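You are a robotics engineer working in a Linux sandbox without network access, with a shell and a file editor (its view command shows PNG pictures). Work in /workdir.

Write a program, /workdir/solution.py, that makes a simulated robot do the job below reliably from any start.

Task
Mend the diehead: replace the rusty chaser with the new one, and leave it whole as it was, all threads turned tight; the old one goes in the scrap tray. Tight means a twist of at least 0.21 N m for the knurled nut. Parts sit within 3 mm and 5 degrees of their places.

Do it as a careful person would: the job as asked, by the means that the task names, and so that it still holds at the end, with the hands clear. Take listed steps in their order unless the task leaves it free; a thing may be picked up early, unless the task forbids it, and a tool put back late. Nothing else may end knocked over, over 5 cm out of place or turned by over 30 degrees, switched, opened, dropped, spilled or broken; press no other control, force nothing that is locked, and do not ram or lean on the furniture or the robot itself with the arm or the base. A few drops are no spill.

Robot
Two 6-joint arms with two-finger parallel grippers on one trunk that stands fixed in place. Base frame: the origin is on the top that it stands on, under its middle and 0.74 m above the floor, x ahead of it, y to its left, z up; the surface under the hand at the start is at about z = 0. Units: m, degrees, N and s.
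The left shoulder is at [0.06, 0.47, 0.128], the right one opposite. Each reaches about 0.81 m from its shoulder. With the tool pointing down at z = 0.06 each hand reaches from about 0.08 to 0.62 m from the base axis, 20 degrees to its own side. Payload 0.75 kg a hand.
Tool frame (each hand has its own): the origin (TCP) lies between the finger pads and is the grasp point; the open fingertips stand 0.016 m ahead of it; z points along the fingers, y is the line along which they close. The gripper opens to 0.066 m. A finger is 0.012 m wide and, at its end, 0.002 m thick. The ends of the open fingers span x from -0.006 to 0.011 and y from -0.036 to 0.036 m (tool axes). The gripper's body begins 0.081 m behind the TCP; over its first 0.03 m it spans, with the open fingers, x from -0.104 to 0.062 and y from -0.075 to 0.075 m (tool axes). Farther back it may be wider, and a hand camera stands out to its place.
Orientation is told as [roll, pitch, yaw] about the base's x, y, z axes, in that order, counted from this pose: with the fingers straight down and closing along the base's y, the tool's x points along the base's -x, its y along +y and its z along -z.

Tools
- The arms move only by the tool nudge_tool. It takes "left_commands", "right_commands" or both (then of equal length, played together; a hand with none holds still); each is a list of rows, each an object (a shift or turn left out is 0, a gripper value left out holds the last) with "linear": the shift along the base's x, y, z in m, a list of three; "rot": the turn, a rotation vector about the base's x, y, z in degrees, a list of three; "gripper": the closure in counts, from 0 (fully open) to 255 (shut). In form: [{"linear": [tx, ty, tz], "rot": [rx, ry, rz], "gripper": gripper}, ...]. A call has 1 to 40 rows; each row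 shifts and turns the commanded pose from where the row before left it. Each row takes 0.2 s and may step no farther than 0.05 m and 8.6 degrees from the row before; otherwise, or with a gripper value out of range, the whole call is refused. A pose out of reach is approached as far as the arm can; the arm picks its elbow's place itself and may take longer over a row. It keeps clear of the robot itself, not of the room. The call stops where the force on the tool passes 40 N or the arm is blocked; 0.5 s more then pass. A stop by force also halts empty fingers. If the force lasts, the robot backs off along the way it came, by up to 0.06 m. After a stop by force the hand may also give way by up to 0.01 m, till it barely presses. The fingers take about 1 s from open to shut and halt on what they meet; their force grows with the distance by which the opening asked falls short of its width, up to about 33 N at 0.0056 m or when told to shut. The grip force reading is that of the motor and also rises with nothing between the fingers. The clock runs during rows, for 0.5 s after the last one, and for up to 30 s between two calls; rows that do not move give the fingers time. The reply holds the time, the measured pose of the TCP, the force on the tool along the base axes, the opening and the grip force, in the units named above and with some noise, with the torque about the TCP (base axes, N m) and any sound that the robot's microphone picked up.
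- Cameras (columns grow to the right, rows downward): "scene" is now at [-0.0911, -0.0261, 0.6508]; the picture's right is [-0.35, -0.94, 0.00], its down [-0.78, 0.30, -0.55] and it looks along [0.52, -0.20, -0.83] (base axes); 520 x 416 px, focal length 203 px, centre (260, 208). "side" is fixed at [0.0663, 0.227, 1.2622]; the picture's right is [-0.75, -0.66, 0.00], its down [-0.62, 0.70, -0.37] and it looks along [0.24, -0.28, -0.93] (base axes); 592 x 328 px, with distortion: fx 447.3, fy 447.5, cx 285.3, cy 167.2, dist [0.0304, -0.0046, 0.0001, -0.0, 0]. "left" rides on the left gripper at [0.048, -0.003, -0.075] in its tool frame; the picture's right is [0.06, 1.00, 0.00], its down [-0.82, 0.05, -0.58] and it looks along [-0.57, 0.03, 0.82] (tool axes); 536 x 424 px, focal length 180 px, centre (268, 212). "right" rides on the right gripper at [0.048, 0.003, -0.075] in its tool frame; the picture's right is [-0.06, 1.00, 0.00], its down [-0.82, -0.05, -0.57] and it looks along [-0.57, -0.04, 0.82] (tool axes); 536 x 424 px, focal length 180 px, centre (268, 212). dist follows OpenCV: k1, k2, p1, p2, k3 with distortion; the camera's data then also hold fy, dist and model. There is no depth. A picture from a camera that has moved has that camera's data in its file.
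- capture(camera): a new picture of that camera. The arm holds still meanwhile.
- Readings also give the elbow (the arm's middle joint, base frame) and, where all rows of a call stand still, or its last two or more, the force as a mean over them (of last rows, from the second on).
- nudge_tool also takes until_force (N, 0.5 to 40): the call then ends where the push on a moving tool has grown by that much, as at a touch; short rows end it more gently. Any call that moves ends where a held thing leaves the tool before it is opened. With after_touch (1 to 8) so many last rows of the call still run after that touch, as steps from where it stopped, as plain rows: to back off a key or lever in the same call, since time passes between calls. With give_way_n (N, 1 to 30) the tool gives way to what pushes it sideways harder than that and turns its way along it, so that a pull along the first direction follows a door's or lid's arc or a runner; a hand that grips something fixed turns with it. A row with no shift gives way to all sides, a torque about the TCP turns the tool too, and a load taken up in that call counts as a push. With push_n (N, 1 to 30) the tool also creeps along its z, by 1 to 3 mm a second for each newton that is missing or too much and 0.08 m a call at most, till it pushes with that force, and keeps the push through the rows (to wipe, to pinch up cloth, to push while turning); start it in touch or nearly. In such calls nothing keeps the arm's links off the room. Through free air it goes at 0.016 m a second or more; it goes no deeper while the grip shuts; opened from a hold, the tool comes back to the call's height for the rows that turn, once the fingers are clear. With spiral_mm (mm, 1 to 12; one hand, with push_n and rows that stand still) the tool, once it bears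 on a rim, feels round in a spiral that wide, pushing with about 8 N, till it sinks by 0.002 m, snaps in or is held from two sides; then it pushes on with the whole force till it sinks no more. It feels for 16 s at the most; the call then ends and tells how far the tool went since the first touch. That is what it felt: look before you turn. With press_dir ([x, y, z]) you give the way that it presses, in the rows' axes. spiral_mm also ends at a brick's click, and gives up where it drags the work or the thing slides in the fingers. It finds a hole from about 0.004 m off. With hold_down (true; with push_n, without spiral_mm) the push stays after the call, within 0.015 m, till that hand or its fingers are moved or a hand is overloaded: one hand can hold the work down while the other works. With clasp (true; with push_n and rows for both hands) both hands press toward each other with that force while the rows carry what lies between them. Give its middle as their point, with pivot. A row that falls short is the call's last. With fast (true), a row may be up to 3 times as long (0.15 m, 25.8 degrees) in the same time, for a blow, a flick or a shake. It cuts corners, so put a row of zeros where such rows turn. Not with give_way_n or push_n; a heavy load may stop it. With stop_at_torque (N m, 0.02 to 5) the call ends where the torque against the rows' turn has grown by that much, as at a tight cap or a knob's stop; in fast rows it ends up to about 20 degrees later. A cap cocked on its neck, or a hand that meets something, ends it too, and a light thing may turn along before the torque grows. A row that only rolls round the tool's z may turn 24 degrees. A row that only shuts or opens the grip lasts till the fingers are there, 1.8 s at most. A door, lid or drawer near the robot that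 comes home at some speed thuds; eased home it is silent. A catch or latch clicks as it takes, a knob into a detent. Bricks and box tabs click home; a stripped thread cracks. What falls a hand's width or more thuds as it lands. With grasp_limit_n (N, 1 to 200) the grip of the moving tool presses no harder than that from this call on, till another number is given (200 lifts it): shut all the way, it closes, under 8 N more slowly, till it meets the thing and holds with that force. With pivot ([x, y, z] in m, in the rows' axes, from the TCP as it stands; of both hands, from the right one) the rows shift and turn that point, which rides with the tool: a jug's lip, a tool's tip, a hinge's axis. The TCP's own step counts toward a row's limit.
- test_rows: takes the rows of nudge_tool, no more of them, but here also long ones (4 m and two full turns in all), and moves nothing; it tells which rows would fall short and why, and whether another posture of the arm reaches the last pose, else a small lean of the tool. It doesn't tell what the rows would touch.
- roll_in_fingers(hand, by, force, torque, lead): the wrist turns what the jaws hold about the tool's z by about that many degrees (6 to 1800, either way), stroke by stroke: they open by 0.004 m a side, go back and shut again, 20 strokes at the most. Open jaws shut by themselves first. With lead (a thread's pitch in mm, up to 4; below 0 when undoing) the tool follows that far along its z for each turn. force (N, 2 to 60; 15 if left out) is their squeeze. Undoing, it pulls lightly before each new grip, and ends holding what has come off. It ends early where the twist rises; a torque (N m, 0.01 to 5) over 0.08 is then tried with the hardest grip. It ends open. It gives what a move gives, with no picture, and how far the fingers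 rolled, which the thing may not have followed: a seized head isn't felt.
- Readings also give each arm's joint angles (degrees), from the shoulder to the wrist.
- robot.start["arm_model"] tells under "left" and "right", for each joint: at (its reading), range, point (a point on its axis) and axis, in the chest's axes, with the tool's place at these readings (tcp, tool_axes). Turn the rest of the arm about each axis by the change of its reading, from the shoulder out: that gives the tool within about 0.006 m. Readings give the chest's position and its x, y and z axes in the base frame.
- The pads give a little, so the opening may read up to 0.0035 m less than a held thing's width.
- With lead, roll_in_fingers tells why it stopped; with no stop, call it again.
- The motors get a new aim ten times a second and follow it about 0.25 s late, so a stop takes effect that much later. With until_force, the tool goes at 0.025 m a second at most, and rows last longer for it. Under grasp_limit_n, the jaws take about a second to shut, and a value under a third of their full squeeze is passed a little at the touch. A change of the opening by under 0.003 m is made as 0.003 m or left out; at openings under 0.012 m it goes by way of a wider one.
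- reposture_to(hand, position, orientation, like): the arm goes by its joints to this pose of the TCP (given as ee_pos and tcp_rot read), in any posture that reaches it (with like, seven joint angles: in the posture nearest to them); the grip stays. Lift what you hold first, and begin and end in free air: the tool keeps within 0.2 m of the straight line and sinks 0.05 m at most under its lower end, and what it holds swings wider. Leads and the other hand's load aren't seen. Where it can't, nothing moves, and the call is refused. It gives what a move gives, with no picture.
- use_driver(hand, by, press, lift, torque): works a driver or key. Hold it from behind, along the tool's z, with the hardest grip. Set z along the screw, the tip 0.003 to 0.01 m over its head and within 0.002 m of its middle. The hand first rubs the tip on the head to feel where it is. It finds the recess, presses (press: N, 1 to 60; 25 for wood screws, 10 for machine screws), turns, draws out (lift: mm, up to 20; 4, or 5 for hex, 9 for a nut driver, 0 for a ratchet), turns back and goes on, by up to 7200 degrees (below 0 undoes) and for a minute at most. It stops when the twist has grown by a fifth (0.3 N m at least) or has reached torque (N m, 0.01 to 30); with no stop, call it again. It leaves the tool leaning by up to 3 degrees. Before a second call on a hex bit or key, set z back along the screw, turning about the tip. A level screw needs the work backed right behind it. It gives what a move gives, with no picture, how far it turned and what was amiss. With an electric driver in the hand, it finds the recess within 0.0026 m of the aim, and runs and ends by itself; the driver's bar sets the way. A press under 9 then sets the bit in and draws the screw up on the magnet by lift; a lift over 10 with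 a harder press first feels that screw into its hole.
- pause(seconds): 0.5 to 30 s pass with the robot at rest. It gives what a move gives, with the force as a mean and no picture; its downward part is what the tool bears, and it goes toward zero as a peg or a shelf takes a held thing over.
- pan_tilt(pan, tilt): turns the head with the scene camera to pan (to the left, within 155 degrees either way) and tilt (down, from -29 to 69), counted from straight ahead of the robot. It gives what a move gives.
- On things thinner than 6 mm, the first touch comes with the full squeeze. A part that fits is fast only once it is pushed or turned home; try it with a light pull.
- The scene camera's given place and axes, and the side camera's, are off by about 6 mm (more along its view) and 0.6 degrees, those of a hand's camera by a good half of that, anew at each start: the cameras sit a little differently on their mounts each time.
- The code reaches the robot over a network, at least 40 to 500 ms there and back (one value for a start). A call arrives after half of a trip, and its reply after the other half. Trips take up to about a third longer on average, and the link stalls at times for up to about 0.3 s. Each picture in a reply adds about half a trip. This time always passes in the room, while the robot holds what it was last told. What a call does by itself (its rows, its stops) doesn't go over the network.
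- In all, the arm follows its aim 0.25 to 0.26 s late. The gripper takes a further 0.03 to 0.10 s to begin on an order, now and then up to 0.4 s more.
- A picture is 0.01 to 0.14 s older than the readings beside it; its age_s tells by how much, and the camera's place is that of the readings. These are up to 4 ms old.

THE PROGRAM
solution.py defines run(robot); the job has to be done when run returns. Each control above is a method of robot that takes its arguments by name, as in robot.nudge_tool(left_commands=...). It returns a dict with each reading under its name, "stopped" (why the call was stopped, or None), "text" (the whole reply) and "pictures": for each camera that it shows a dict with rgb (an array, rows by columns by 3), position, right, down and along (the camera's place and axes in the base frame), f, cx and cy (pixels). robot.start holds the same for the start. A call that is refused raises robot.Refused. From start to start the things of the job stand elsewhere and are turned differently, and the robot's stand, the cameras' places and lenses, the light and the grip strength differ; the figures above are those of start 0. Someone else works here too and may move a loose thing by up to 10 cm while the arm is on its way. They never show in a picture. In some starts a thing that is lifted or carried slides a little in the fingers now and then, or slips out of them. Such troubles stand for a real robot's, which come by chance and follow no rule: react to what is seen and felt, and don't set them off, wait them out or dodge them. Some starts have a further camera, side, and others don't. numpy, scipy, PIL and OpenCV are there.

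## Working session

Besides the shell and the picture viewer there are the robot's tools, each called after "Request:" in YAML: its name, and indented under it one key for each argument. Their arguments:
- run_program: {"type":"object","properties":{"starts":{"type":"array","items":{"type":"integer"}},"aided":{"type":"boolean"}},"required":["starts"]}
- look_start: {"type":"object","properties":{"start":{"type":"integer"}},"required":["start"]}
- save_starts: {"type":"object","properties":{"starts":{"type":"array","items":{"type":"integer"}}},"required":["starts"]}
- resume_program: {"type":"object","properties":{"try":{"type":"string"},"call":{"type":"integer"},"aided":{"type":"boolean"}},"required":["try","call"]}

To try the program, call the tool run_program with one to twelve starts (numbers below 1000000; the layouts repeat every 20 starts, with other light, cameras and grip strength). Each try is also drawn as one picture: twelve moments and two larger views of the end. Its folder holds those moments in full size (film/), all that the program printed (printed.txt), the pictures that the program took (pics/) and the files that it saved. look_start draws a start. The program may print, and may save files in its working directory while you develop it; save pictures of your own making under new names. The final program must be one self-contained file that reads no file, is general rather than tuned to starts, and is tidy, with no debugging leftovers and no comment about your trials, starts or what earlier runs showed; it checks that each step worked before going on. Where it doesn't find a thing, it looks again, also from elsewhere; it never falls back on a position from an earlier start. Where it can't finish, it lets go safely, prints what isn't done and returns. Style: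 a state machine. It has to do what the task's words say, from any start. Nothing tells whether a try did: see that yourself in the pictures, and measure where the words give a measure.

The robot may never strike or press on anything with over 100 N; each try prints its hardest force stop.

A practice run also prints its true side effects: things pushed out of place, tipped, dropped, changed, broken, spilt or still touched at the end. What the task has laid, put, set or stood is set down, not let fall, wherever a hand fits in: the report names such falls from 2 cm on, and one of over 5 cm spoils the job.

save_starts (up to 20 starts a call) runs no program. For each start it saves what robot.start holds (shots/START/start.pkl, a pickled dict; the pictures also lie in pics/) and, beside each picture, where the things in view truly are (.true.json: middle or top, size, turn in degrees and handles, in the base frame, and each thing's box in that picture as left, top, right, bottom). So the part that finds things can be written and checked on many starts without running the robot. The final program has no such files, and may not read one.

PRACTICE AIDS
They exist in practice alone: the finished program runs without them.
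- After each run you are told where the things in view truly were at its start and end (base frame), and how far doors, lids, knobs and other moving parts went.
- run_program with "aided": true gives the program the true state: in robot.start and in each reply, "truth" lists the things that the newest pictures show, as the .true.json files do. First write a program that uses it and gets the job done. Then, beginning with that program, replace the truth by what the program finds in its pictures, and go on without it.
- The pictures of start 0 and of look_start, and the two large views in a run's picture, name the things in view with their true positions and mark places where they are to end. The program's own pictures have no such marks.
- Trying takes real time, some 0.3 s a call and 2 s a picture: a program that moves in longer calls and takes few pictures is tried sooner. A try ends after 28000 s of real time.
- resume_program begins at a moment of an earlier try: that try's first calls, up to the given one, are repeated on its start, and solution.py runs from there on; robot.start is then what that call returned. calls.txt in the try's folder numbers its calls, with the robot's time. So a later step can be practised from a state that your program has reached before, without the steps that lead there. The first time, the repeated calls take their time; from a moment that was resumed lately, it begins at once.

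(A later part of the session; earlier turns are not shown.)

```bash
cd /workdir && cat src/d_bench.py
```

```text
# ---------------------------------------------------------------- looks and moves on the bench

class Bench:
    """What is known of the parts, and the looks and moves that the job is made of."""

    def __init__(self, robot):
        self.link = Link(robot)
        self.hands = [Hand(self.link, side) for side in ("left", "right")]
        self.body = Part("die head", BODY, seat=np.eye(4))
        self.cover = Part("cover", COVER, COVER_GRIPS, upright(0, 0, 0.06), 0.014)
        self.guide = Part("pipe guide", GUIDE, GUIDE_GRIPS, upright(0, 0, 0.063), 0.018)
        self.nuts = [Part(f"{side} nut", NUT, NUT_GRIPS, upright(0, y, 0.066), 0.008)
                     for side, y in (("left", 0.045), ("right", -0.045))]
        self.rusty = Part("rusty chaser", RUSTY_CHASER, CHASER_GRIPS, entry=0.016)
        self.new = Part("new chaser", CHASER, CHASER_GRIPS, entry=0.016)
        self.tray = Part("scrap tray", TRAY)
        self.studs = Part("studs and bolts", STUDS, seat=np.eye(4))
        self.chasers = [Part("chaser", CHASER, seat=slot) for slot in SLOTS]
        self.landmarks = [self.body, self.cover, self.guide, *self.nuts]
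        self.movable = [self.cover, self.guide, *self.nuts, self.rusty, self.new]
        self.first_view, self.tried = None, []

    def load(self, hand):
        return next((part for part in self.movable if part.hand is hand), None)

    def known(self):
        """The parts that are known to rest somewhere."""
        return [part for part in [self.body, self.studs, *self.chasers, self.tray, *self.movable]
                if part.pose is not None and not part.lost and not part.hand]

    def in_tray(self, part):
        return self.tray in self.known() and bool((abs(apply(inverse(self.tray.pose), part.middle)) < TRAY_ROOM).all())

    # ---- looking

    def look(self, hand, spreads=(), picture=None, reach=8):
        """Calibrate on the seated parts and measure those with a spread, also a round one that slid in the fingers."""
        picture, held = picture or hand.capture(), self.load(hand)
        spreads = {**{part: FIXED for part in self.landmarks if part.seated}, **dict(spreads)}
        if held and not hand.grips(held.grip.width):
            raise Trouble(f"the {held.name} has left the fingers")
        if held and held.shape.cylinders and not held.lost:
            before = held.pose
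            hand.study(picture, {**spreads, held: IN_HAND}, reach)
            slide = gap(held.pose, before)
            if not held.recognised or (norm(slide[:3]) < 0.0015 and norm(slide[3:]) < 0.03):
                held.pose = before
        else:
            hand.study(picture, spreads, reach)
        return picture

    def sight(self, hand, part, radius=0.0, picture=None):
        """Whether the hand's camera finds a part where it is thought to be, or within radius of there."""
        picture, fits = picture or hand.capture(), [(0, 0, hand.state, hand.cov, part.pose)]
        spread, poses = ON_STUD if part.shape is NUT else FIXED, []
        if not part.seated:
            spread = ON_BENCH
            poses = picture.search(part.shape, part.pose[:2, 3], radius, part.pose[2, 3]) if radius else []
        for part.pose in [part.pose] + [part.shape.turned_like(pose, part.pose) for pose in poses]:
            self.look(hand, {part: spread}, picture)
            if part.recognised:
                fits.append((part.matched, part.shown, hand.state, hand.cov, part.pose))
            hand.state, hand.cov = fits[0][2:4]
        part.matched, part.shown, hand.state, hand.cov, part.pose = max(fits, key=lambda found: found[0])
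        return part.recognised

    def expect(self, hand, part, radius=0.0):
        if not self.sight(hand, part, radius):
            part.lost, part.seated = True, False
            raise Trouble(f"the {part.name} isn't where it was")

    def sits(self, hand, part):
        """Whether a look shows a part in its seat; if it is near that, its pose is the one seen."""
        part.pose = part.seat
        self.look(hand, {part: ON_STUD if part.shape is NUT else IN_SEAT})
        part.seated = part.recognised and part.near_seat
        part.lost = not part.seated
        error = gap(part.pose, part.seat)
        return part.seated and norm(error[:3]) < 0.002 and norm(error[3:]) < 0.05

    def check_seat(self, part):
        """Go and see whether a part is in its seat."""
        hand = self.nearest_hands(part.seat[:3, 3])[0]
        self.overlook(hand, part.seat[:3, 3], 0.15)
        return self.sits(hand, part)

    def overlook(self, hand, point, height, swing=0.0, back=0.03):
        """Bring the hand's camera to a view of a point, turned by swing from the arm's own heading."""
        facing = upright(point[0], point[1], 0, heading(point[:2] - hand.shoulder[:2]) + swing)
        self.travel(hand, hand.within_reach(facing @ pointing_down(-back, 0, height)), WIDE_OPEN)

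    def views(self, point, height, back):
        """Pictures of a point from all sides."""
        hand, pictures = self.nearest_hands(point)[0], []
        for swing in SWINGS:
            self.overlook(hand, point, height, swing, back)
            pictures.append(self.look(hand))
        return pictures

    def overview(self):
        """A picture from the head."""
        picture = self.link.capture("scene")
        picture.pose = inverse(self.link.origin) @ picture.pose
        return picture

    def nearest_hands(self, point):
        return sorted(self.hands, key=lambda hand: norm(point[:2] - hand.shoulder[:2]))

    # ---- finding what is lost

    def confirm(self, part):
        """Whether close views from two sides clearly show a loose, upright part in the same place."""
        hand, poses = self.nearest_hands(part.middle)[0], []
        for swing in (1.2, -1.2, 0.0, 0.5, -0.5):
            self.overlook(hand, part.middle, 0.15, swing)
            picture = hand.capture()
            if self.sight(hand, part, 0.03, picture) and part.clarity > 0.6 and picture.sets_off(part.shape, part.pose):
                if any(norm(gap(part.pose, pose) * (1, 1, 0, 0, 0, 0.02)) < 0.003 for pose in poses):
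                    return True
                poses.append(part.pose)
        return False

    def examine(self, part, possible, last):
        """Whether close views show a part, upright or fallen, about where it is thought to be."""
        point = part.middle
        pictures = self.views(point, point[2] + 0.125, 0.055)
        for pose in Survey(part.shape, pictures, self.known()).find(point, 0.025, possible):
            part.pose = pose
            if not part.shape.period:
                part.pose = pose @ upright(0, 0, 0, heading(pose[2]))
            if part.near_seat:
                part.pose, part.seated = upright(*part.seat[:2, 3], part.pose[2, 3], yaw_of(part.seat)), True
            elif part.stands and not self.in_tray(part):
                part.pose = part.shape.turned_like(upright(*part.middle[:2], 0, yaw_of(part.pose)), last)
                return self.confirm(part)
            return True
        return False

    def seek(self, part):
        """Find a part: back in its seat if it was over that, else anywhere, looking from more and more places.

        A part that may have fallen isn't sought where things of its material stood when the job began.
        """
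        may_lie = part.pose is not None and part in self.movable
        last = np.eye(4) if part.pose is None else part.pose
        centre = (last @ part.shape.middle)[:3, 3]
        if part.seat is not None and norm(centre[:2] - part.seat[:2, 3]) < 0.015:
            self.check_seat(part)
            if part.seated and part.clarity > 0.7:
                return
        part.lost, part.seated, part.oriented, part.pose = True, False, False, last
        ruled_out = [other.middle for other in self.known() if other.shape.kind == part.shape.kind and not other.seated]

        def near(points, point, radius):
            return np.linalg.norm((points - point)[..., :2], axis=-1) < radius

        def possible(points):
            before = np.mean([self.first_view.material(part.shape.kind, points * (1, 1, 0) + offset)
                              for radius in (0.006, 0.015) for offset in ring(radius, 0.012, 8)[0]], axis=0)
            fresh = (before < 0.12) | near(points, centre, 0.03) | (not may_lie)
            return fresh & ~np.any([near(points, point, 0.02) for point in ruled_out], axis=0)

        for least, point in product((0.7, 0.45), [centre, *centre + ring(0.12, 0.0, 4)[0][::-1]]):
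            pictures = self.views(point, 0.19, 0.03)
            poses = Survey(part.shape, pictures, self.known()).find(point, 0.2, possible) if may_lie else []
            poses += [pose for picture in pictures for pose in picture.search(part.shape, point, 0.28, least=least)
                      if picture.sets_off(part.shape, pose)]
            for part.pose in poses:
                middle = part.middle
                if possible(middle[None, None]).all():
                    if self.examine(part, possible, last) if may_lie else self.confirm(part):
                        return
                    ruled_out.append(middle)
            part.pose = last if may_lie else None
        raise Trouble(f"the {part.name} can't be found")

    def locate(self, part):
        """Find a lost part and stand it up if it has fallen."""
        for _ in range(6):
            part.grip = part.grips[0]
            self.seek(part)
            part.done = part is self.rusty and self.in_tray(part)
            if part.seated or part.done or (part.stands and not self.in_tray(part)):
                part.lost = False
                return
            self.stand_up(part)
        raise Trouble(f"the {part.name} can't be stood up")

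    # ---- planning

    def easiest(self, part, places, leans=(0.0,)):
        """The strain, hand and tool pose (in the part's frame) that hold it most easily at all these places."""
        best = (np.inf, None, None)
        for hand, yaw, lean in product(self.hands, part.grip.yaws, leans):
            tool = part.grip.tool(yaw, lean)
            strain = 3 * abs(lean)
            for place, lift in product(places, (0.04, 0.0)):
                strain += hand.strain(raised(place, lift) @ tool) if strain < best[0] else 0
            if strain < best[0] and all(self.clears(place @ tool, part.grip, part) for place in places):
                best = (strain, hand, tool)
        return best

    def clears(self, tool, grip, part):
        """Whether the open gripper at a tool pose keeps off the bench and off the known parts but one."""
        points = apply(tool, np.vstack([Fingers(grip.opening).bulk(), GRIPPER_BODY]))
        others = [other for other in self.known() if other is not part]
        return min(points[:, 2].min(), apart_from(others, points).min()) > 0.0005

    def clutter(self, picture, part):
        """A measure of how much of the gripper's body hangs low over what is neither mat, nor known, nor that part."""
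        known = cv2.dilate(picture.relief([*self.known(), part])[0], np.ones((5, 5), np.uint8)) > 0
        unknown = np.float32((likeness("mat", picture.rgb) < 0.3) & ~known)

        def crowding(tool):
            points = apply(tool, GRIPPER_BODY)
            taken = sample(unknown, picture.project([points, points * (1, 1, 0)])).min(axis=0)
            return float(taken @ ramp(-points[:, 2], -0.14, -0.04) ** 3)
        return crowding

    def free_spots(self, part, hands, picture):
        """Points on the mat that have room for a part and that these hands reach, best first."""
        cell = 0.004
        x, y = np.meshgrid(np.arange(-0.06, 0.5, cell), np.arange(-0.42, 0.42, cell))
        grid = apply(inverse(self.link.origin), np.dstack([x, y, 0 * x]))
        free = np.minimum(picture.material("mat", grid), picture.material("mat", grid + 0.02 * UP))
        room = cell * cv2.distanceTransform(np.uint8(cv2.blur(free, (3, 3)) > 0.5), cv2.DIST_L2, 5)

        def distance(point):
            return np.linalg.norm(grid[..., :2] - point[:2], axis=2)

        for other in self.known():
            room = np.minimum(room, distance(other.middle) - other.shape.radius) if other in self.movable else room
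        needed = max(part.shape.radius + 0.012, part.grips[0].opening / 2 + 0.018)
        cost = distance(np.zeros(2)) + 0.15 * ramp(-room, -needed - 0.025, -needed) + 0.3 * ramp(-abs(y), -0.16, -0.06)
        cost[(room < needed) | (np.hypot(x, y) < 0.16)] = np.inf
        for hand in hands:
            span = distance(hand.shoulder)
            cost += np.where((span > 0.2) & (span < 0.56), 0.6 * ramp(span, 0.42, 0.56), np.inf)
        spots = []
        while len(spots) < 20 and cost.min() < np.inf:
            spots.append(grid[np.unravel_index(cost.argmin(), cost.shape)][:2])
            cost[distance(spots[-1]) < 0.025] = np.inf
        return spots

    def spot(self, part, hands):
        """A place on the mat where the held part can be set down, and that these hands reach."""
        rot = part.place[:3, :3] if part.lost else turn(UP * yaw_of(part.place))
        for point in self.free_spots(part, hands, self.overview()):
            places = [part.shape.resting(turn(UP * yaw) @ rot, *point)
                      for yaw in np.radians([0, 45, -45, 90, -90, 135, -135, 180])]
            strains = [part.hand.strain(place @ inverse(part.pose)) + 0.01 * k for k, place in enumerate(places)]
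            if min(strains) < np.inf:
                return places[np.argmin(strains)]
        raise Trouble(f"there is no free place for the {part.name}")

    def rescues(self, part, crowding):
        """The grips on a fallen part, each with its heading and a tilt to lay it down at; most upright first."""
        ways, rests = [], {sign * rest for rest in (*part.shape.rests, np.pi / 2) for sign in (1, -1)}
        for rank, grip in enumerate(part.grips[1:]):
            for yaw, lean, ahead in product(grip.yaws, np.radians(range(-180, 180, 6)), (0.006, 0.01, 0.014)):
                tool = grip.tool(yaw, lean, ahead)
                goal = part.pose @ tool
                slant, askew = np.pi - tilt_of(goal), abs(goal[2, 1])
                if slant < 0.95 and askew < 0.3 and self.clears(goal, grip, part):
                    tried = sum(np.abs((goal - other) * (1, 1, 1, 10)).max() < 0.25 for other in self.tried)
                    cost = 0.2 * rank + slant + 3 * askew + 60 * ahead + 0.5 * crowding(goal) + 3 * tried
                    ways += [(cost + 3 * abs(rest) + wrap(lean + rest) ** 2, grip, tool, yaw, rest)
                             for rest in rests if abs(wrap(lean + rest)) < 1.0]
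        return [way[1:] for way in sorted(ways, key=lambda way: way[0])]

    def plan_rescue(self, part):
        """The hand, grip and tool pose to take a fallen part with, and the place to lay it down at.

        If it won't stand there yet, it is laid so that it can be taken again from nearer its top.
        """
        for hand in self.hands:
            self.retire(hand)
        picture = self.overview()
        spots = {hand: self.free_spots(part, [hand], picture) for hand in self.hands}
        crowding = self.clutter(picture, part)

        def effort(hand, grip, goals):
            return min([np.inf] + [hand.strain(goal) for goal in goals
                                   if crowding(goal) < 0.7 and self.clears(goal, grip, part)])

        for grip, tool, yaw, rest in self.rescues(part, crowding):
            rot, lean = turn((0, rest, 0)) @ turn(-yaw * UP), 0.84 * np.sign(rest) - rest
            again = np.array([grip.tool(yaw, lean, 0.014), grip.tool(yaw + np.pi, -lean, 0.014)])
            strains = {hand: sum(hand.strain(raised(part.pose, lift) @ tool) for lift in (0, 0.05)) for hand in spots}
            for hand in sorted((hand for hand in spots if strains[hand] < np.inf), key=strains.get):
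                for point in spots[hand]:
                    places = [part.shape.resting(turn(UP * spin) @ rot, *point) for spin in np.radians(ALL_ROUND)]
                    efforts = [effort(hand, grip, [place @ tool]) for place in places]
                    efforts = [first + effort(hand, grip, place @ again) if first < np.inf else first
                               for first, place in zip(efforts, places)]
                    if min(efforts) < np.inf:
                        return hand, grip, tool, places[np.argmin(efforts)]
        raise Trouble(f"the fallen {part.name} is out of reach")

    # ---- moving

    def cross(self, hand, goal, opening=None):
        """Go to a tool pose over the top of what stands on the bench; a load is kept as low as its way allows."""
        held, way, level = self.load(hand), gap(goal, hand.pose), 0.14
        if held:
            path = held.middle[:2] + np.linspace(0, 1, 50)[:, None] * way[:2]
            top = max([STUD_TOP] + [part.middle[2] + part.shape.height / 2 for part in self.known()
                                    if np.linalg.norm(path - part.middle[:2], axis=1).min() < part.shape.radius + 0.06])
            level = top + 0.012 + np.linalg.norm(apply(held.pose, [(0, 0, 0), (0, 0, held.shape.height)]), axis=1).max()
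        if min(tilt_of(goal), tilt_of(hand.pose)) < np.pi - 0.3:
            level = max(level, 0.16)
        if norm(way[:2]) > 0.015 or norm(way[3:]) > 0.3:
            if hand.pose[2, 3] < level - 0.005:
                hand.move(hand.within_reach(raised(hand.pose, level - hand.pose[2, 3])))
            if goal[2, 3] < level - 0.005:
                hand.move(hand.within_reach(raised(goal, level - goal[2, 3])), opening=opening)
        hand.move(goal, step=0.02, opening=opening)

    def retire(self, hand):
        rest = inverse(self.link.origin) @ pointing_down(0.24, 0.36 * hand.sign, 0.24)
        if norm(hand.pose[:3, 3] - rest[:3, 3]) > 0.05:
            self.cross(hand, hand.rolled(rest, 0.0))

    def travel(self, hand, goal, opening=None):
        """Cross to a tool pose, with the other arm out of the way."""
        self.retire(next(other for other in self.hands if other is not hand))
        self.cross(hand, goal, opening)

    def come_down(self, hand, goal):
        hand.settle(raised(goal, 0.025), tolerance=0.002, height=0.004, lean=0.03)
        hand.move(goal, step=0.006)

    def reach_for(self, part, hand, tool):
        """Bring the open fingers round a part."""
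        self.travel(hand, raised(part.pose @ tool, 0.035), part.grip.opening)
        self.expect(hand, part, 0.025)
        self.come_down(hand, part.pose @ tool)

    def shut_on(self, part, hand, tool):
        """Close the fingers on a part, and once more if the arm strays meanwhile."""
        for last in (False, False, True):
            if not part.lost:
                self.expect(hand, part)
            hand.settle(part.pose @ tool, tolerance=0.001)
            hand.jaws(0.0)
            if not hand.grips(part.grip.width):
                part.lost, part.seated = True, False
                raise Trouble(f"the fingers didn't close on the {part.name}")
            if last or norm(gap(hand.pose, part.pose @ tool)[:3]) < 0.003:
                return
            hand.jaws(part.grip.opening)

    def hold(self, part, hand, tool):
        """Note that the hand has the part; the pads have centred it between them."""
        error = gap(inverse(hand.pose) @ part.pose, inverse(tool))
        part.pose, part.hand, part.seated = nudged(inverse(tool), error * (1, 0, 1, 0, 1, 0)), hand, False

    def lift(self, part, height):
        """Raise the held part straight up by that much, though the arm sags under it."""
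        hand, goal = part.hand, raised(part.hand.pose, height)
        for _ in range(3):
            if hand.pose[2, 3] < goal[2, 3] - 0.005:
                hand.move(goal, step=0.004)
        self.look(hand)

    def pick_up(self, part, hand, tool):
        self.shut_on(part, hand, tool)
        self.hold(part, hand, tool)
        self.lift(part, part.entry + 0.012)

    def take(self, part, hand, tool):
        try:
            self.reach_for(part, hand, tool)
            self.pick_up(part, hand, tool)
        except Trouble:
            part.lost = not (part.seated or part.hand)
            raise

    def let_go(self, part, pose):
        """Open the fingers on a part that now rests at pose, and rise clear of it."""
        hand = part.hand
        hand.jaws(part.grip.opening)
        part.pose, part.hand = pose, None
        hand.move(raised(hand.pose, 0.03), step=0.006)

    def set_down(self, part, place):
        hand = part.hand
        self.travel(hand, raised(place, 0.04) @ inverse(part.pose))
        self.look(hand)
        hand.move(raised(place, 0.008) @ inverse(part.pose), step=0.008)
        hand.settle(raised(place, 0.008) @ inverse(part.pose), tolerance=0.004, height=0.003, lean=0.03)
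        hand.move(raised(place, -0.004) @ inverse(part.pose), step=0.002, rest=2, touching=True)
        self.let_go(part, nudged(place, gap(part.place, place) * (1, 1, 0, 0, 0, 1)))
        if not part.lost:
            self.expect(hand, part, 0.025)

    def park(self, part):
        self.set_down(part, self.spot(part, [part.hand]))

    def stand_up(self, part):
        """Take a fallen part and lay it down on the mat, as near to upright as one move allows."""
        hand, part.grip, tool, place = self.plan_rescue(part)
        self.tried.append(part.pose @ tool)
        self.travel(hand, raised(part.pose @ tool, 0.04), part.grip.opening)
        self.look(hand)
        self.come_down(hand, part.pose @ tool)
        self.pick_up(part, hand, tool)
        self.set_down(part, place)

    def relay(self, part, onward):
        """Move a part to a free place from which the hand onward can take it."""
        for part.grip in part.grips[:2]:
            _, hand, tool = self.easiest(part, [part.pose], LEANS)
            if hand:
                self.take(part, hand, tool)
                self.set_down(part, self.spot(part, {hand, onward}))
                return
        raise Trouble(f"the {part.name} is out of reach")

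    def fetch(self, part, goals):
        """Take a part so that it can be brought to one of the goals, by way of the mat if need be; tell which."""
        for _ in range(3):
            part.grip = part.grips[0]
            ways = [self.easiest(part, [part.pose, goal]) for goal in goals]
            best = int(np.argmin([way[0] + 0.1 * k for k, way in enumerate(ways)]))
            if ways[best][1]:
                self.take(part, *ways[best][1:])
                return goals[best]
            onward = min((self.easiest(part, [goal]) for goal in goals), key=lambda way: way[0])[1]
            if onward is None:
                break
            self.relay(part, onward)
        raise Trouble(f"the {part.name} can't be brought to its place")

    # ---- fitting parts

    def present(self, part, entry, press):
        """Line the held part's foot up with the pose entry and press it down there."""
        hand = part.hand
        self.travel(hand, raised(entry, 0.014) @ inverse(part.pose))
        for _ in range(2):
            self.look(hand)
            q = hand.reachable(entry @ inverse(part.pose))
            above = hand.tool_at(q + hand.downward(q, part.pose[:3, 3], -0.004))
            hand.move(above, step=0.004)
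        hand.settle(above, part.pose[:3, 3], lean=0.012)
        hand.dip(part.pose[:3, 3], part.place[2, 3] - entry[2, 3] + press)

    def insert(self, part, lead=0.0):
        """Put the held part into its seat, entering lead short of it along its x, and let it go."""
        hand, entry = part.hand, raised(part.seat @ upright(-lead, 0), part.entry)

        def entered():
            return part.place[2, 3] < entry[2, 3] - 0.0025

        for _ in range(2):
            self.present(part, entry, 0.008)
            for radius in (0.0015, 0.003):
                if not entered():
                    hand.wiggle(part.pose[:3, 3], radius)
            if entered():
                break
        else:
            raise Trouble(f"the {part.name} doesn't go into its seat")
        for push in (2 * lead, 3 * lead, 4 * lead):
            against = part.seat @ upright(push, 0) @ inverse(part.pose)
            hand.move(raised(against, part.entry - 0.007), raised(against, -0.005), step=0.002, rest=2, touching=True)
            if part.place[2, 3] < part.seat[2, 3] + 0.0022:
                break
        if part.place[2, 3] > part.seat[2, 3] + 0.005:
            raise Trouble(f"the {part.name} doesn't go all the way down")
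        self.let_go(part, part.seat)
        if not self.sits(hand, part):
            raise Trouble(f"the {part.name} doesn't sit right")

    def nut_tool(self, nut, hand, roll):
        """The tool's pose in a seated nut's frame at which the wrist stands at roll."""
        return inverse(nut.pose) @ hand.rolled(nut.pose @ nut.grip.tool(0.0), roll)

    def comes_off(self, nut):
        """Pull lightly at the held nut; tell whether it rises off its stud, else press it back."""
        hand, foot = nut.hand, nut.pose[:3, 3]
        for pull in (0.007, 0.009, 0.011):
            hand.dip(foot, -pull)
            if nut.place[2, 3] > STUD_TOP + 0.002:
                return True
            if hand.read("contact_force")[2] < -12:
                break
        hand.dip(foot, 0.002)
        return False

    def leave_on_stud(self, nut):
        height = min(nut.place[2, 3], STUD_TOP)
        nut.hand.jaws(nut.grip.opening)
        nut.pose, nut.hand, nut.seated = upright(*nut.seat[:2, 3], height), None, True

    def unscrew(self, nut):
        """Turn a nut off its stud, stroke by stroke, and lift it."""
        hand = self.easiest(nut, [nut.pose])[1]
        if hand is None:
            raise Trouble(f"the {nut.name} is out of reach")
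        tool = self.nut_tool(nut, hand, STROKE / 2)
        self.reach_for(nut, hand, tool)
        for _ in range(14):
            self.shut_on(nut, hand, tool)
            nearly_off = nut.pose[2, 3] > STUD_TOP - 0.002
            self.hold(nut, hand, tool)
            hand.spin(-STROKE)
            if (nearly_off or nut.place[2, 3] > STUD_TOP) and self.comes_off(nut):
                self.lift(nut, 0.012)
                return
            self.leave_on_stud(nut)
            hand.spin(STROKE / 2 - hand.roll)
        raise Trouble(f"the {nut.name} doesn't come off")

    def start_thread(self, nut):
        """Set the held nut on its stud and turn it till a light pull doesn't lift it."""
        hand = nut.hand
        for _ in range(3):
            tool = hand.rolled(raised(nut.seat, nut.entry) @ inverse(nut.pose), -STROKE / 2)
            self.present(nut, upright(*nut.seat[:2, 3], STUD_TOP, yaw_of(tool @ nut.pose)), 0.004)
            hand.spin(STROKE, stop_at_torque=0.15)
            if not self.comes_off(nut):
                self.leave_on_stud(nut)
                return hand
        raise Trouble(f"the {nut.name} doesn't catch its thread")

    def screw_down(self, nut, hand):
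        """Turn a started nut down in strokes, then in small steps till the twist is high or has long been firm."""
        tight, firm = False, 0
        for _ in range(14):
            hand.spin(-STROKE / 2 - hand.roll)
            self.shut_on(nut, hand, self.nut_tool(nut, hand, -STROKE / 2))
            snug = hand.spin(STROKE, rest=3, stop_at_torque=0.15)
            for _ in range(60):
                if snug and not tight and hand.roll < STROKE / 2:
                    hand.spin(0.06, rest=3)
                    firm += hand.twist >= FIRM_TWIST
                    tight = hand.twist >= HIGH_TWIST or firm >= 16
            hand.jaws(nut.grip.opening)
            if tight:
                hand.move(raised(hand.pose, 0.03), step=0.006)
                return
        raise Trouble(f"the {nut.name} doesn't get tight")
```

```bash
cd /workdir && cat src/e_job.py
```

```text
# ---------------------------------------------------------------- the job

class Job(Bench):
    """The state machine. Each state does one step, unless that is done already, and names the next."""

    def find_die_head(self):
        for hand in self.hands:
            self.retire(hand)
        for pan in (0, 20, -20):
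            self.link.call("pan_tilt", pan=pan, tilt=60)
            picture = self.link.capture("scene")
            for cover in picture.search(COVER, (0.3, 0.0), 0.3, self.cover.seat[2, 3], 0.003):
                origins = [upright(*cover[:2, 3], 0, yaw) for yaw in np.radians(np.arange(-90, 90))]
                scores = [picture.fitness(BODY, origin, 0.005)
                          + sum(picture.fitness(NUT, origin @ nut.seat, 0.005) for nut in self.nuts) / 4
                          for origin in origins]
                if max(scores) > 0.5:
                    self.link.origin = origins[np.argmax(scores)]
                    self.first_view = self.overview()
                    self.first_view.covered = self.first_view.silhouette(DIE_HEAD_HULL) > 0
                    return "calibrate"
        raise Trouble("the die head can't be seen")

    def calibrate(self):
        for hand in self.hands:
            hand.forget()
            self.overlook(hand, np.zeros(3), 0.2)
            picture = hand.capture()
            for cover in picture.search(COVER, (0, 0), 0.07, self.cover.seat[2, 3])[:1]:
                hand.align(picture, self.cover.seat[:3, 3], cover[:3, 3])
            self.look(hand, picture=picture, reach=16)
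            for height, swing in ((0.17, 1.6), (0.15, -1.6), (0.17, 0.0)):
                self.overlook(hand, np.zeros(3), height, swing)
                self.look(hand, reach=12)
            if not (self.cover.recognised and self.body.recognised):
                raise Trouble(f"the {hand.side} camera doesn't recognise the die head")
        self.new.lost = self.tray.lost = True
        return "remove_guide"

    def take_off(self, part):
        if part.seated:
            self.fetch(part, [part.pose])
            self.park(part)

    def remove_guide(self):
        self.take_off(self.guide)
        return "remove_nuts"

    def remove_nuts(self):
        for nut in self.nuts:
            if nut.seated:
                self.unscrew(nut)
                self.park(nut)
        return "remove_cover"

    def remove_cover(self):
        self.take_off(self.cover)
        return "find_rusty_chaser"

    def find_rusty_chaser(self):
        for hand, swing in product(self.nearest_hands(np.zeros(3)), SWINGS):
            self.overlook(hand, np.zeros(3), 0.14, swing)
            picture = self.look(hand)
            rust = [picture.material("rust", apply(slot, RUSTY_CHASER.borders(0.003)[:1])).mean() for slot in SLOTS]
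            if max(rust) > sorted(rust)[-2] + 0.3:
                self.rusty.pose = self.rusty.seat = self.new.seat = self.chasers.pop(np.argmax(rust)).seat
                self.rusty.seated = True
                return "scrap_rusty_chaser"
        raise Trouble("no chaser looks rusty")

    def scrap_rusty_chaser(self):
        if not self.rusty.done:
            tray = self.tray.pose
            goal = self.fetch(self.rusty, [tray @ upright(x, y, TRAY_FLOOR, yaw) for x, y in TRAY_PLACES
                                           for yaw in (0, np.pi / 2)])
            hand = self.rusty.hand
            self.travel(hand, hand.within_reach(raised(goal, 0.08) @ inverse(self.rusty.pose)))
            self.expect(hand, self.tray, 0.03)
            self.set_down(self.rusty, self.tray.pose @ inverse(tray) @ goal)
            self.rusty.done = True
        return "find_teeth"

    def greyness(self, end):
        """How grey (1) rather than green (0) the new chaser's -x end looks if it stands at the pose end.

        The plain end mirrors the mat, the teeth mirror the room. An end that is out of sight gives 0.5.
        """
        views = [(hand, end @ upright(0, 0, 0, swing) @ pointing_down(-0.045, 0, 0.105))
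                 for swing in (0.0, 0.5, -0.5) for hand in self.nearest_hands(end[:3, 3])]
        for hand, view in views:
            if hand.strain(view) < np.inf:
                self.travel(hand, view, WIDE_OPEN)
                before = self.new.pose
                self.expect(hand, self.new, 0.02)
                y, z = np.meshgrid(np.linspace(-0.004, 0.004, 9), np.linspace(0.01, 0.026, 12))
                face = apply(self.new.pose @ inverse(before) @ end, np.dstack([np.full_like(y, -0.018), y, z]))
                picture = hand.capture()
                red, green, _ = sample(picture.rgb, picture.project(face)).mean(axis=(0, 1))
                return float(ramp(red / (green + 1), 0.68, 0.92))
        return 0.5

    def find_teeth(self):
        for _ in range(3):
            if self.new.oriented or self.new.seated:
                return "fit_new_chaser"
            grey = [self.greyness(self.new.pose @ upright(0, 0, 0, yaw)) for yaw in (0, np.pi)]
            if max(grey) - min(grey) > 0.3:
                self.new.pose = self.new.pose @ upright(0, 0, 0, np.pi * np.argmax(grey))
                self.new.oriented = True
            else:
                self.relay(self.new, self.nearest_hands(self.new.seat[:3, 3])[0])
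        raise Trouble("the new chaser's teeth can't be made out")

    def refit(self, part, lead=0.0):
        """Put a part into its seat, unless a look shows it there."""
        if not (part.seated and self.check_seat(part)):
            if part.lost:
                raise Trouble(f"the {part.name} isn't in its seat")
            self.take_off(part)
            self.fetch(part, [part.seat])
            self.insert(part, lead)
        part.done = True

    def fit_new_chaser(self):
        if not self.new.done:
            if not self.new.oriented:
                self.take_off(self.new)
                return "find_teeth"
            self.refit(self.new, lead=0.0015)
        return "fit_cover"

    def fit_cover(self):
        if not self.cover.done:
            self.refit(self.cover)
        return "fit_nuts"

    def fit_nuts(self):
        for nut in self.nuts:
            if nut.done:
                continue
            if nut.seated:
                self.unscrew(nut)
            else:
                self.fetch(nut, [nut.seat @ upright(0, 0, 0, yaw) for yaw in (0, np.pi)])
            hand = self.start_thread(nut)
            self.screw_down(nut, hand)
            if not self.sits(hand, nut):
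                raise Trouble(f"the {nut.name} is tight before it is down")
            nut.done = True
        return "fit_guide"

    def fit_guide(self):
        self.refit(self.guide)
        return "inspect"

    def inspect(self):
        """Look once more at all that is in sight, and go back for what isn't right."""
        for part in [self.guide, *self.nuts]:
            part.done = self.check_seat(part) or self.check_seat(part)
        hand = self.nearest_hands(self.tray.middle)[0]
        self.overlook(hand, self.tray.middle, 0.15)
        self.expect(hand, self.tray, 0.03)
        if not (self.sight(hand, self.rusty, 0.03) or self.confirm(self.rusty)):
            self.rusty.done = False
            self.locate(self.rusty)
        return "withdraw" if all(part.done for part in self.movable) else "scrap_rusty_chaser"

    def withdraw(self):
        for hand in self.hands:
            self.retire(hand)
        return "finished"

    def free_hands(self):
        """Set down what a hand still holds after a trouble, or note that it is lost."""
        for hand in self.hands:
            held = self.load(hand)
            if held and not hand.grips(held.grip.width):
                held.pose, held.hand, held.lost = held.place, None, True
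                hand.jaws(held.grip.opening)
            elif held in self.nuts and held.near_seat:
                self.leave_on_stud(held)
            elif held:
                hand.move(raised(hand.pose, 0.025), step=0.005)
                self.park(held)
            elif hand.read("gripper_force") > 5:
                hand.jaws(hand.read("width") + 0.014)

    def give_up(self):
        """Lower what is still held till it touches, let go, withdraw, and tell what isn't done."""
        for hand in self.hands:
            with suppress(Trouble):
                held = self.load(hand)
                if held:
                    hand.move(raised(hand.pose, -held.place[2, 3]), step=0.004, touching=True, until_force=15)
                hand.jaws(WIDE_OPEN)
                self.retire(hand)
        for part in self.movable:
            if not part.done:
                goal = "in the scrap tray" if part is self.rusty else "fitted to the mended die head"
                print(f"Not done: the {part.name} isn't {goal}.")

    def work(self, state):
        """Run the states; before each, free the hands and find what is lost."""
        attempts = Counter()
        while state != "finished":
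            attempts[state] += 1
            if attempts[state] > 10:
                self.give_up()
                return
            try:
                self.free_hands()
                for part in [self.tray, *self.movable]:
                    if part.lost:
                        self.locate(part)
                state = getattr(self, state)()
            except (Trouble, np.linalg.LinAlgError) as trouble:
                print(f"{state}: {trouble}")
        print("Done: the new chaser is in, the die head is whole and the rusty chaser is in the scrap tray.")


def run(robot):
    Job(robot).work("find_die_head")
```

```bash
cd /workdir && cat src/a_geom.py src/b2_shapes.py src/b3_search.py
```

```text
"""Mend the die head: swap its rusty chaser for the new one and put it together again.

Each hand calibrates itself against the die head with its own camera. All poses are 4 x 4
matrices in the die head's frame (origin on the bench under its middle, the studs on the
y axis) unless said otherwise. Lengths are in metres, angles in radians.
"""

from collections import Counter
from contextlib import suppress
from itertools import product

import cv2
import numpy as np
from scipy.spatial.transform import Rotation

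# ---------------------------------------------------------------- geometry

UP = np.array([0.0, 0.0, 1.0])
FINGERS_DOWN = np.diag([-1.0, 1.0, -1.0])


def frame(rot=None, pos=(0.0, 0.0, 0.0)):
    m = np.eye(4)
    if rot is not None:
        m[:3, :3] = rot
    m[:3, 3] = pos
    return m


def inverse(m):
    return frame(m[:3, :3].T, -m[:3, :3].T @ m[:3, 3])


def apply(m, points):
    return np.asarray(points, float) @ m[:3, :3].T + m[:3, 3]


def turn(vector):
    return cv2.Rodrigues(np.asarray(vector, float))[0]


def turn_of(rot):
    return Rotation.from_matrix(rot).as_rotvec()


def nudged(m, twist):
    """The pose m, shifted by twist[:3] and turned about its own origin by twist[3:]."""
    return frame(turn(twist[3:]) @ m[:3, :3], m[:3, 3] + twist[:3])


def gap(a, b):
    """The twist that takes pose b to pose a."""
    return np.r_[a[:3, 3] - b[:3, 3], turn_of(a[:3, :3] @ b[:3, :3].T)]


def raised(m, dz):
    return frame(m[:3, :3], m[:3, 3] + dz * UP)


def upright(x, y, z=0.0, yaw=0.0):
    return frame(turn(UP * yaw), (x, y, z))


def pointing_down(x, y, z, yaw=0.0):
    return frame(turn(UP * yaw) @ FINGERS_DOWN, (x, y, z))


def yaw_of(m):
    return np.arctan2(-m[0, 1], m[1, 1])


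def heading(vector):
    return np.arctan2(vector[1], vector[0])


def tilt_of(m):
    return np.arccos(np.clip(m[..., 2, 2], -1.0, 1.0))


def wrap(angle, period=2 * np.pi):
    return (angle + period / 2) % period - period / 2


def norm(v):
    return float(np.linalg.norm(v))


def ramp(x, low, high):
    return np.clip((x - low) / (high - low), 0.0, 1.0)


class Chain:
    """Nominal kinematics of one arm, in the base frame."""

    JOINTS = [0, 1, 3, 4, 5, 6]

    def __init__(self, start, side):
        model = start["arm_model"][side]
        chest = frame(np.array(start["chest axes"], float).T, start["chest position"])
        self.at = np.radians(model["at"])[self.JOINTS]
        self.limits = np.radians(model["range"])[self.JOINTS]
        self.points = apply(chest, model["point"])[self.JOINTS]
        axes = np.array(model["axis"])[self.JOINTS] @ chest[:3, :3].T
        self.axes = axes / np.linalg.norm(axes, axis=1)[:, None]
        tool = Rotation.from_matrix(np.array(model["tool_axes"]).T).as_matrix()
        self.tool = chest @ frame(tool, model["tcp"])
        self.roll_sense = np.sign(self.axes[5] @ self.tool[:3, 2])

    def forward(self, q):
        """Tool pose and Jacobian at the joint angles q."""
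        m, axes, points = np.eye(4), np.zeros((6, 3)), np.zeros((6, 3))
        for j in range(6):
            axes[j] = m[:3, :3] @ self.axes[j]
            points[j] = m[:3, :3] @ self.points[j] + m[:3, 3]
            rot = turn(self.axes[j] * (q[j] - self.at[j]))
            m = m @ frame(rot, self.points[j] - rot @ self.points[j])
        m = m @ self.tool
        return m, np.vstack([np.cross(axes, m[:3, 3] - points).T, axes.T])

    def guess(self, goal):
        """Joint angles with the elbow up that face a tool pose."""
        swing = wrap(heading(goal[:3, 3] - self.points[0]) - heading(self.points[4] - self.points[0]))
        q = np.array([self.at[0] + swing * self.axes[0, 2], 0.4, 1.3, 0.0, 1.5, 0.0])
        q[5] = self.roll_sense * heading(self.forward(q)[0][:3, :3].T @ goal[:3, 0])
        return q

    def solve(self, goal, q=None):
        """Joint angles (near q, if given) for a tool pose, or None if there are none."""
        q = self.guess(goal) if q is None else np.array(q, float)
        for _ in range(25):
            m, jac = self.forward(q)
            error = gap(goal, m)
            if np.abs(error).max() < 1e-5:
                return q
            step = np.linalg.solve(jac.T @ jac + 1e-5 * np.eye(6), jac.T @ error)
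            q += step * min(1.0, 0.4 / np.abs(step).max())
            q[2] = max(q[2], 0.25)
        return None

    def refine(self, pose, q):
        """Coarse joint readings, sharpened by the finer reading of the tool's pose."""
        m, jac = self.forward(q)
        weight = np.array([1e8] * 3 + [1e6] * 3)
        lhs = jac.T @ (weight[:, None] * jac) + 3e5 * np.eye(6)
        return q + np.linalg.solve(lhs, jac.T @ (weight * gap(pose, m)))



class Grip:
    """How a part is held: its width there, the opening to come with, the height held and the tool's headings."""

    def __init__(self, width, opening, height, offset, yaws):
        self.width, self.opening, self.height, self.offset = width, opening, height, offset
        self.yaws = np.radians(yaws)

    def tool(self, yaw, lean=0.0, ahead=0.01):
        """The tool's pose in the part's frame, leaning about the held point, which lies ahead of the TCP."""
        leaning = pointing_down(0, 0, self.height, yaw) @ frame(turn((0, lean, 0)))
        return leaning @ frame(None, (-self.offset, 0, -ahead))


class Part:
    """A shape at a pose: in the die head's frame or, while a hand holds it, in the tool's.

    The first of its grips is the usual one; the others are for when it has fallen over.
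    It starts to enter its seat at the height entry above it.
    """

    def __init__(self, name, shape, grips=(None,), seat=None, entry=0.0):
        self.name, self.shape, self.grips, self.grip = name, shape, grips, grips[0]
        self.seat, self.pose, self.seated, self.entry = seat, seat, seat is not None, entry
        self.hand = None
        self.lost = self.oriented = self.done = False
        self.shown = self.matched = 0

    @property
    def place(self):
        """Its pose in the die head's frame, held or not."""
        return self.hand.pose @ self.pose if self.hand else self.pose

    @property
    def middle(self):
        return (self.place @ self.shape.middle)[:3, 3]

    @property
    def stands(self):
        """Whether it stands upright on the bench."""
        return np.abs(apply(self.pose, self.shape.points) - self.shape.points)[:, 2].max() < 0.004

    @property
    def near_seat(self):
        """Whether it is on its way straight into its seat, or in it."""
        return (self.seat is not None and tilt_of(self.place) < 0.12
                and norm(gap(self.place, self.seat)[:2]) < 0.004
                and -0.004 < self.place[2, 3] - self.seat[2, 3] < self.entry + 0.002)

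    @property
    def clarity(self):
        """The share of its outline in sight that was found in the last picture."""
        return self.matched / max(self.shown, 1)

    @property
    def recognised(self):
        return self.clarity > 0.45 and self.matched > 0.2 * len(self.shape.points)


def chaser_shape(kind, side_depth, end_depth):
    points, normals = oblong(0.018, 0.007, 0.03, 0.001)
    return Shape(kind, np.pi, [(points, normals, np.where(normals[:, 0] == 0, side_depth, end_depth))],
                 boxes=[((-0.008, -0.007, 0), (0.018, 0.007, 0.03)), ((-0.018, -0.007, 0.005), (0, 0.007, 0.03))],
                 rests=(0, 90, 180))


# A chaser's x axis points out of the die head, so its teeth are on its -x end.
SLOTS = [upright(0, 0, 0, np.radians(yaw)) @ upright(0.034, 0, 0.03) for yaw in (45, 135, 225, 315)]
STUD_TOP = 0.074

CHASER, RUSTY_CHASER = chaser_shape("steel", 0.0, np.nan), chaser_shape("rust", 0.03, 0.03)
BODY = Shape("blue", np.pi / 2, [(*oblong(0.0718, 0.0718, 0.0093, 0.005), 0.0093)],
             boxes=[((-0.0718, -0.0718, 0), (0.0718, 0.0718, 0.0093))], cylinders=[(0, 0, 0.057, 0.009, 0.046)],
             bore=0.021, slots=[(CHASER, slot) for slot in SLOTS])
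STUDS = Shape("steel", np.pi, [(*ring(0.09, 0.0, 4), 0.0)],
              cylinders=[(0, y, 0.004, 0.046, STUD_TOP) for y in (0.045, -0.045)]
              + [(x, y, 0.008, 0.009, 0.016) for x, y in product((0.058, -0.058), repeat=2)])
COVER = Shape("red", np.pi, [(*ring(0.0581, 0.0051, 100), 0.0042), (*hole(0.0045, 0.0055, 16, 0, 0.045), 0.005),
                             (*hole(0.0045, 0.0055, 16, 0, -0.045), 0.005)],
              cylinders=[(0, 0, 0.058, 0.0, 0.0055), (0, 0, 0.026, 0.0, 0.021)], bore=0.021)
GUIDE = Shape("brass", 0, [(*ring(0.025, 0.0277, 50), 0.0), (*hole(0.017, 0.0277, 36), 0.0)],
              cylinders=[(0, 0, 0.025, 0.018, 0.028), (0, 0, 0.02, 0.0, 0.028)], bore=0.017, rests=(0, 75, 180))
NUT = Shape("steel", 0, [(*ring(0.015, 0.04, 40), 0.0)],
            cylinders=[(0, 0, 0.0148, 0.027, 0.04), (0, 0, 0.008, 0.0, 0.04)],
            slots=[(STUDS, upright(0, -0.045, -0.066))], rests=(0, 76, 180))
TRAY = Shape("yellow", np.pi, [(*oblong(0.065, 0.05, 0.03, 0.005), 0.0)],
             boxes=[((x - 0.0015, -0.05, 0), (x + 0.0015, 0.05, 0.03)) for x in (0.0635, -0.0635)]
             + [((-0.065, y - 0.0015, 0), (0.065, y + 0.0015, 0.03)) for y in (0.0485, -0.0485)]
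             + [((-0.065, -0.05, 0), (0.065, 0.05, 0.004))])
DIE_HEAD_HULL = np.vstack([ring(0.105, 0.0, 24)[0], ring(0.07, 0.11, 24)[0]])
GRIPPER_BODY = np.array(list(product(np.linspace(-0.11, 0.068, 16), np.linspace(-0.08, 0.08, 15), (-0.075, -0.11))))

WIDE_OPEN = 0.066
ALL_ROUND = range(0, 360, 30)
COVER_GRIPS = [Grip(0.052, WIDE_OPEN, 0.015, 0.001, (90, -90)), Grip(0.052, WIDE_OPEN, 0.015, 0.003, ALL_ROUND)]
GUIDE_GRIPS = [Grip(0.05, WIDE_OPEN, 0.026, 0.001, (90, -90)), Grip(0.05, WIDE_OPEN, 0.022, 0.003, ALL_ROUND),
               Grip(0.04, 0.06, 0.007, 0.003, ALL_ROUND)]
NUT_GRIPS = [Grip(0.03, 0.048, 0.026, 0.0, ALL_ROUND), Grip(0.03, 0.046, 0.0335, 0.003, ALL_ROUND),
             Grip(0.016, 0.032, 0.012, 0.003, ALL_ROUND), Grip(0.016, 0.024, 0.009, 0.008, ALL_ROUND),
             Grip(0.016, 0.024, 0.009, -0.002, ALL_ROUND)]
CHASER_GRIPS = [Grip(0.014, 0.026, 0.025, 0.003, (180, 0)), Grip(0.014, 0.028, 0.018, 0.003, (180, 0)),
                Grip(0.036, 0.052, 0.018, 0.003, (90, -90))]

LEANS = (0.0, 0.12, -0.12, 0.24, -0.24, 0.36, -0.36, 0.5, -0.5)
SWINGS = (0.0, 1.2, 2.4, -1.2, -2.4)
STROKE = 5.0
TRAY_FLOOR = 0.004
TRAY_ROOM = (0.06, 0.045, 0.028)
TRAY_PLACES = ((0, 0), (0.025, 0.012), (-0.025, 0.012), (0.025, -0.012), (-0.025, -0.012))

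# Twists in N m: what a nut needs, and readings that leave room for the wrist's friction and for noise.
TIGHT = 0.21
FIRM_TWIST, HIGH_TWIST = 1.5 * TIGHT, 2 * TIGHT

# How far a part may be from where it is thought to be: shifts, then turns.
FIXED = np.zeros(6)
ON_BENCH = np.array([0.005, 0.005, 0.0, 0.0, 0.0, 0.1])
ON_STUD = np.array([0.0, 0.0, 0.003, 0.0, 0.0, 0.0])
IN_SEAT = np.array([0.0005, 0.0005, 0.003, 0.03, 0.03, 0.02])
IN_HAND = np.array([0.0006, 0.0003, 0.003, 0.005, 0.06, 0.01])


# ---------------------------------------------------------------- finding parts in pictures

def apart_from(parts, points):
    """How far each point lies from the nearest of the parts."""
    distances = [part.shape.distance(apply(inverse(part.pose), points)) for part in parts]
    return np.min([np.ones(points.shape[:-1]), *distances], axis=0)


class Survey:
    """Pictures from several sides, in which a fallen part is sought in any pose that the known parts leave it."""

    def __init__(self, shape, pictures, known):
        self.shape, self.known = shape, known
        self.views = [(picture, picture.clues(shape, known)) for picture in pictures]
        points, self.normals = shape.skin(2400)
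        self.points = points - shape.middle[:3, 3]
        self.random = np.random.default_rng(0)
        self.sights = Rotation.from_quat(self.random.normal(size=(600, 4))).apply(UP)
        steps = shape.radius * np.linspace(0.1, 1.3, 16)[:, None, None] ** 2
        self.exposed = np.array([shape.distance(points + 0.0005 * self.normals + steps * sight).min(axis=0) > 0
                                 for sight in self.sights])

    def spots(self, centre, radius, possible):
        """Possible points where the pictures agree on a patch of the shape's material, best first."""
        steps = np.arange(-radius, radius, 0.005)
        floor = np.dstack([*np.meshgrid(centre[0] + steps, centre[1] + steps), np.zeros((len(steps),) * 2)])
        levels = np.arange(0.01, 0.12, 0.006)
        grid = np.vstack([floor + level * UP for level in levels])
        score = np.zeros(grid.shape[:2])
        for picture, clues in self.views:
            blurred = cv2.GaussianBlur(clues[..., 0], (0, 0), 0.12 * picture.span(self.shape))
            score += np.clip(sample(blurred + 0.5 * (clues[..., 0] != 0), picture.project(grid)), -0.2, 0.9)
        room = np.minimum(apart_from(self.known, grid), grid[..., 2])
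        score *= (room > 0) & (room < self.shape.height) & np.tile(possible(floor), (len(levels), 1))
        spots = []
        while len(spots) < 6 and score.max() > 0.8:
            spots.append(grid[np.unravel_index(score.argmax(), score.shape)])
            score[np.linalg.norm(grid - spots[-1], axis=-1) < self.shape.radius + 0.02] = 0
        return spots

    def evidence(self, rots, points, spot, stride):
        """For each pose, the mean clue over the pixels that should show its material, and their share.

        Bright metal is sure to show its own colour only where it mirrors what is above it.
        """
        total, area = np.zeros(len(rots)), np.zeros(len(rots))
        normals, exposed = self.normals[::stride], self.exposed[:, ::stride]
        rise = rots[:, 2] @ normals.T
        for picture, clues in self.views:
            eye = picture.pose[:3, 3]
            sight = (eye - spot) / norm(eye - spot)
            facing = np.maximum(sight @ rots @ normals.T, 0)
            weight = facing * exposed[np.argmax(sight @ rots @ self.sights.T, axis=1)]
            weight *= (0.2 / (eye[2] - points[..., 2])) ** 2
            seen, hidden_below = np.moveaxis(sample(clues, picture.project(points)), -1, 0)
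            seen = seen * (points[..., 2] > hidden_below - 0.003)
            if self.shape.kind in ("steel", "brass"):
                weight *= np.maximum(ramp(2 * facing * rise - sight[2], 0.1, 0.5), np.where(seen > 0, 0.7, 0.25))
            total += (weight * seen).mean(axis=1) / len(self.views)
            area += (weight * (seen != 0)).mean(axis=1) / len(self.views)
        return total, area

    def unrest(self, rots, points, near):
        """How far each pose is from one at rest: sunk into something, afloat, unsupported or off balance."""
        apart, lowered = (apart_from(near, points - drop * UP).min(axis=1) for drop in (0.0, 0.004))
        floor = points[..., 2].min(axis=1)
        clear = np.minimum(apart, floor)
        support = clear - np.minimum(lowered, floor - 0.004)
        askew = np.abs(tilt_of(rots)[:, None] - self.shape.rests).min(axis=1)
        if self.shape.boxes:
            askew = np.linalg.norm(np.sort(np.abs(rots[:, 2]))[:, :2], axis=1)
        return 60 * np.abs(clear) + 0.2 * ramp(-support, -0.0015, 0.0) + 0.5 * askew * ramp(apart, 0.002, 0.005)

    def refine(self, spot):
        """The resting pose near a spot that explains most of the clues, its score, and how well they fill it.

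        Random poses are bred for a while, the best of each band of tilt among themselves:
        each is kept, turned over about its three axes, and jolted ten times. In the later
        rounds fewer poses are judged by more points.
        """
        near = [part for part in self.known if norm(part.pose[:2, 3] - spot[:2]) < part.shape.radius + 0.09]
        rots = Rotation.from_quat(self.random.normal(size=(3000, 4))).as_matrix()
        seen = self.random.choice(self.points, len(rots)) * self.random.uniform(size=(len(rots), 1))
        middles = spot - np.einsum("nij,nj->ni", rots, seen)
        for size in np.geomspace(1, 0.06, 26):
            stride = 8 if size > 0.22 else 1
            points = self.points[::stride] @ rots.transpose(0, 2, 1) + middles[:, None]
            total, area = self.evidence(rots, points, spot, stride)
            score = total / 0.2 - (1.1 - size) * self.unrest(rots, points[:, ::1 + 2 // stride], near)
            order = np.argsort(-score)
            pose = frame(rots[order[0]], middles[order[0]]) @ inverse(self.shape.middle)
            fill = total[order[0]] / (area[order[0]] + 0.006)
            bands = np.digitize(tilt_of(rots[order]), np.radians([25, 60, 115, 160]))
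            best = np.concatenate([order[bands == band][:stride] for band in range(5)])
            brood, child = np.tile(best, 14), np.repeat(np.arange(14), len(best))[:, None]
            jolt = size * self.random.normal(size=(len(brood), 6)) * (child > 3)
            flip = np.where((child < 3) & (child != np.arange(3)), -1, 1)
            rots = Rotation.from_rotvec(0.3 * jolt[:, :3]).as_matrix() @ rots[brood] * flip[:, None]
            middles = middles[brood] + 0.005 * jolt[:, 3:]
        return pose, score.max(), fill

    def find(self, centre, radius, possible):
        """The poses in which the pictures show the shape over possible points near centre, best first."""
        found = sorted((self.refine(spot) for spot in self.spots(centre, radius, possible)), key=lambda fit: -fit[1])
        return [pose for pose, score, fill in found if score > 0.06 and fill > 0.2
                and np.mean([picture.sets_off(self.shape, pose) for picture, _ in self.views]) > 0.5]
```

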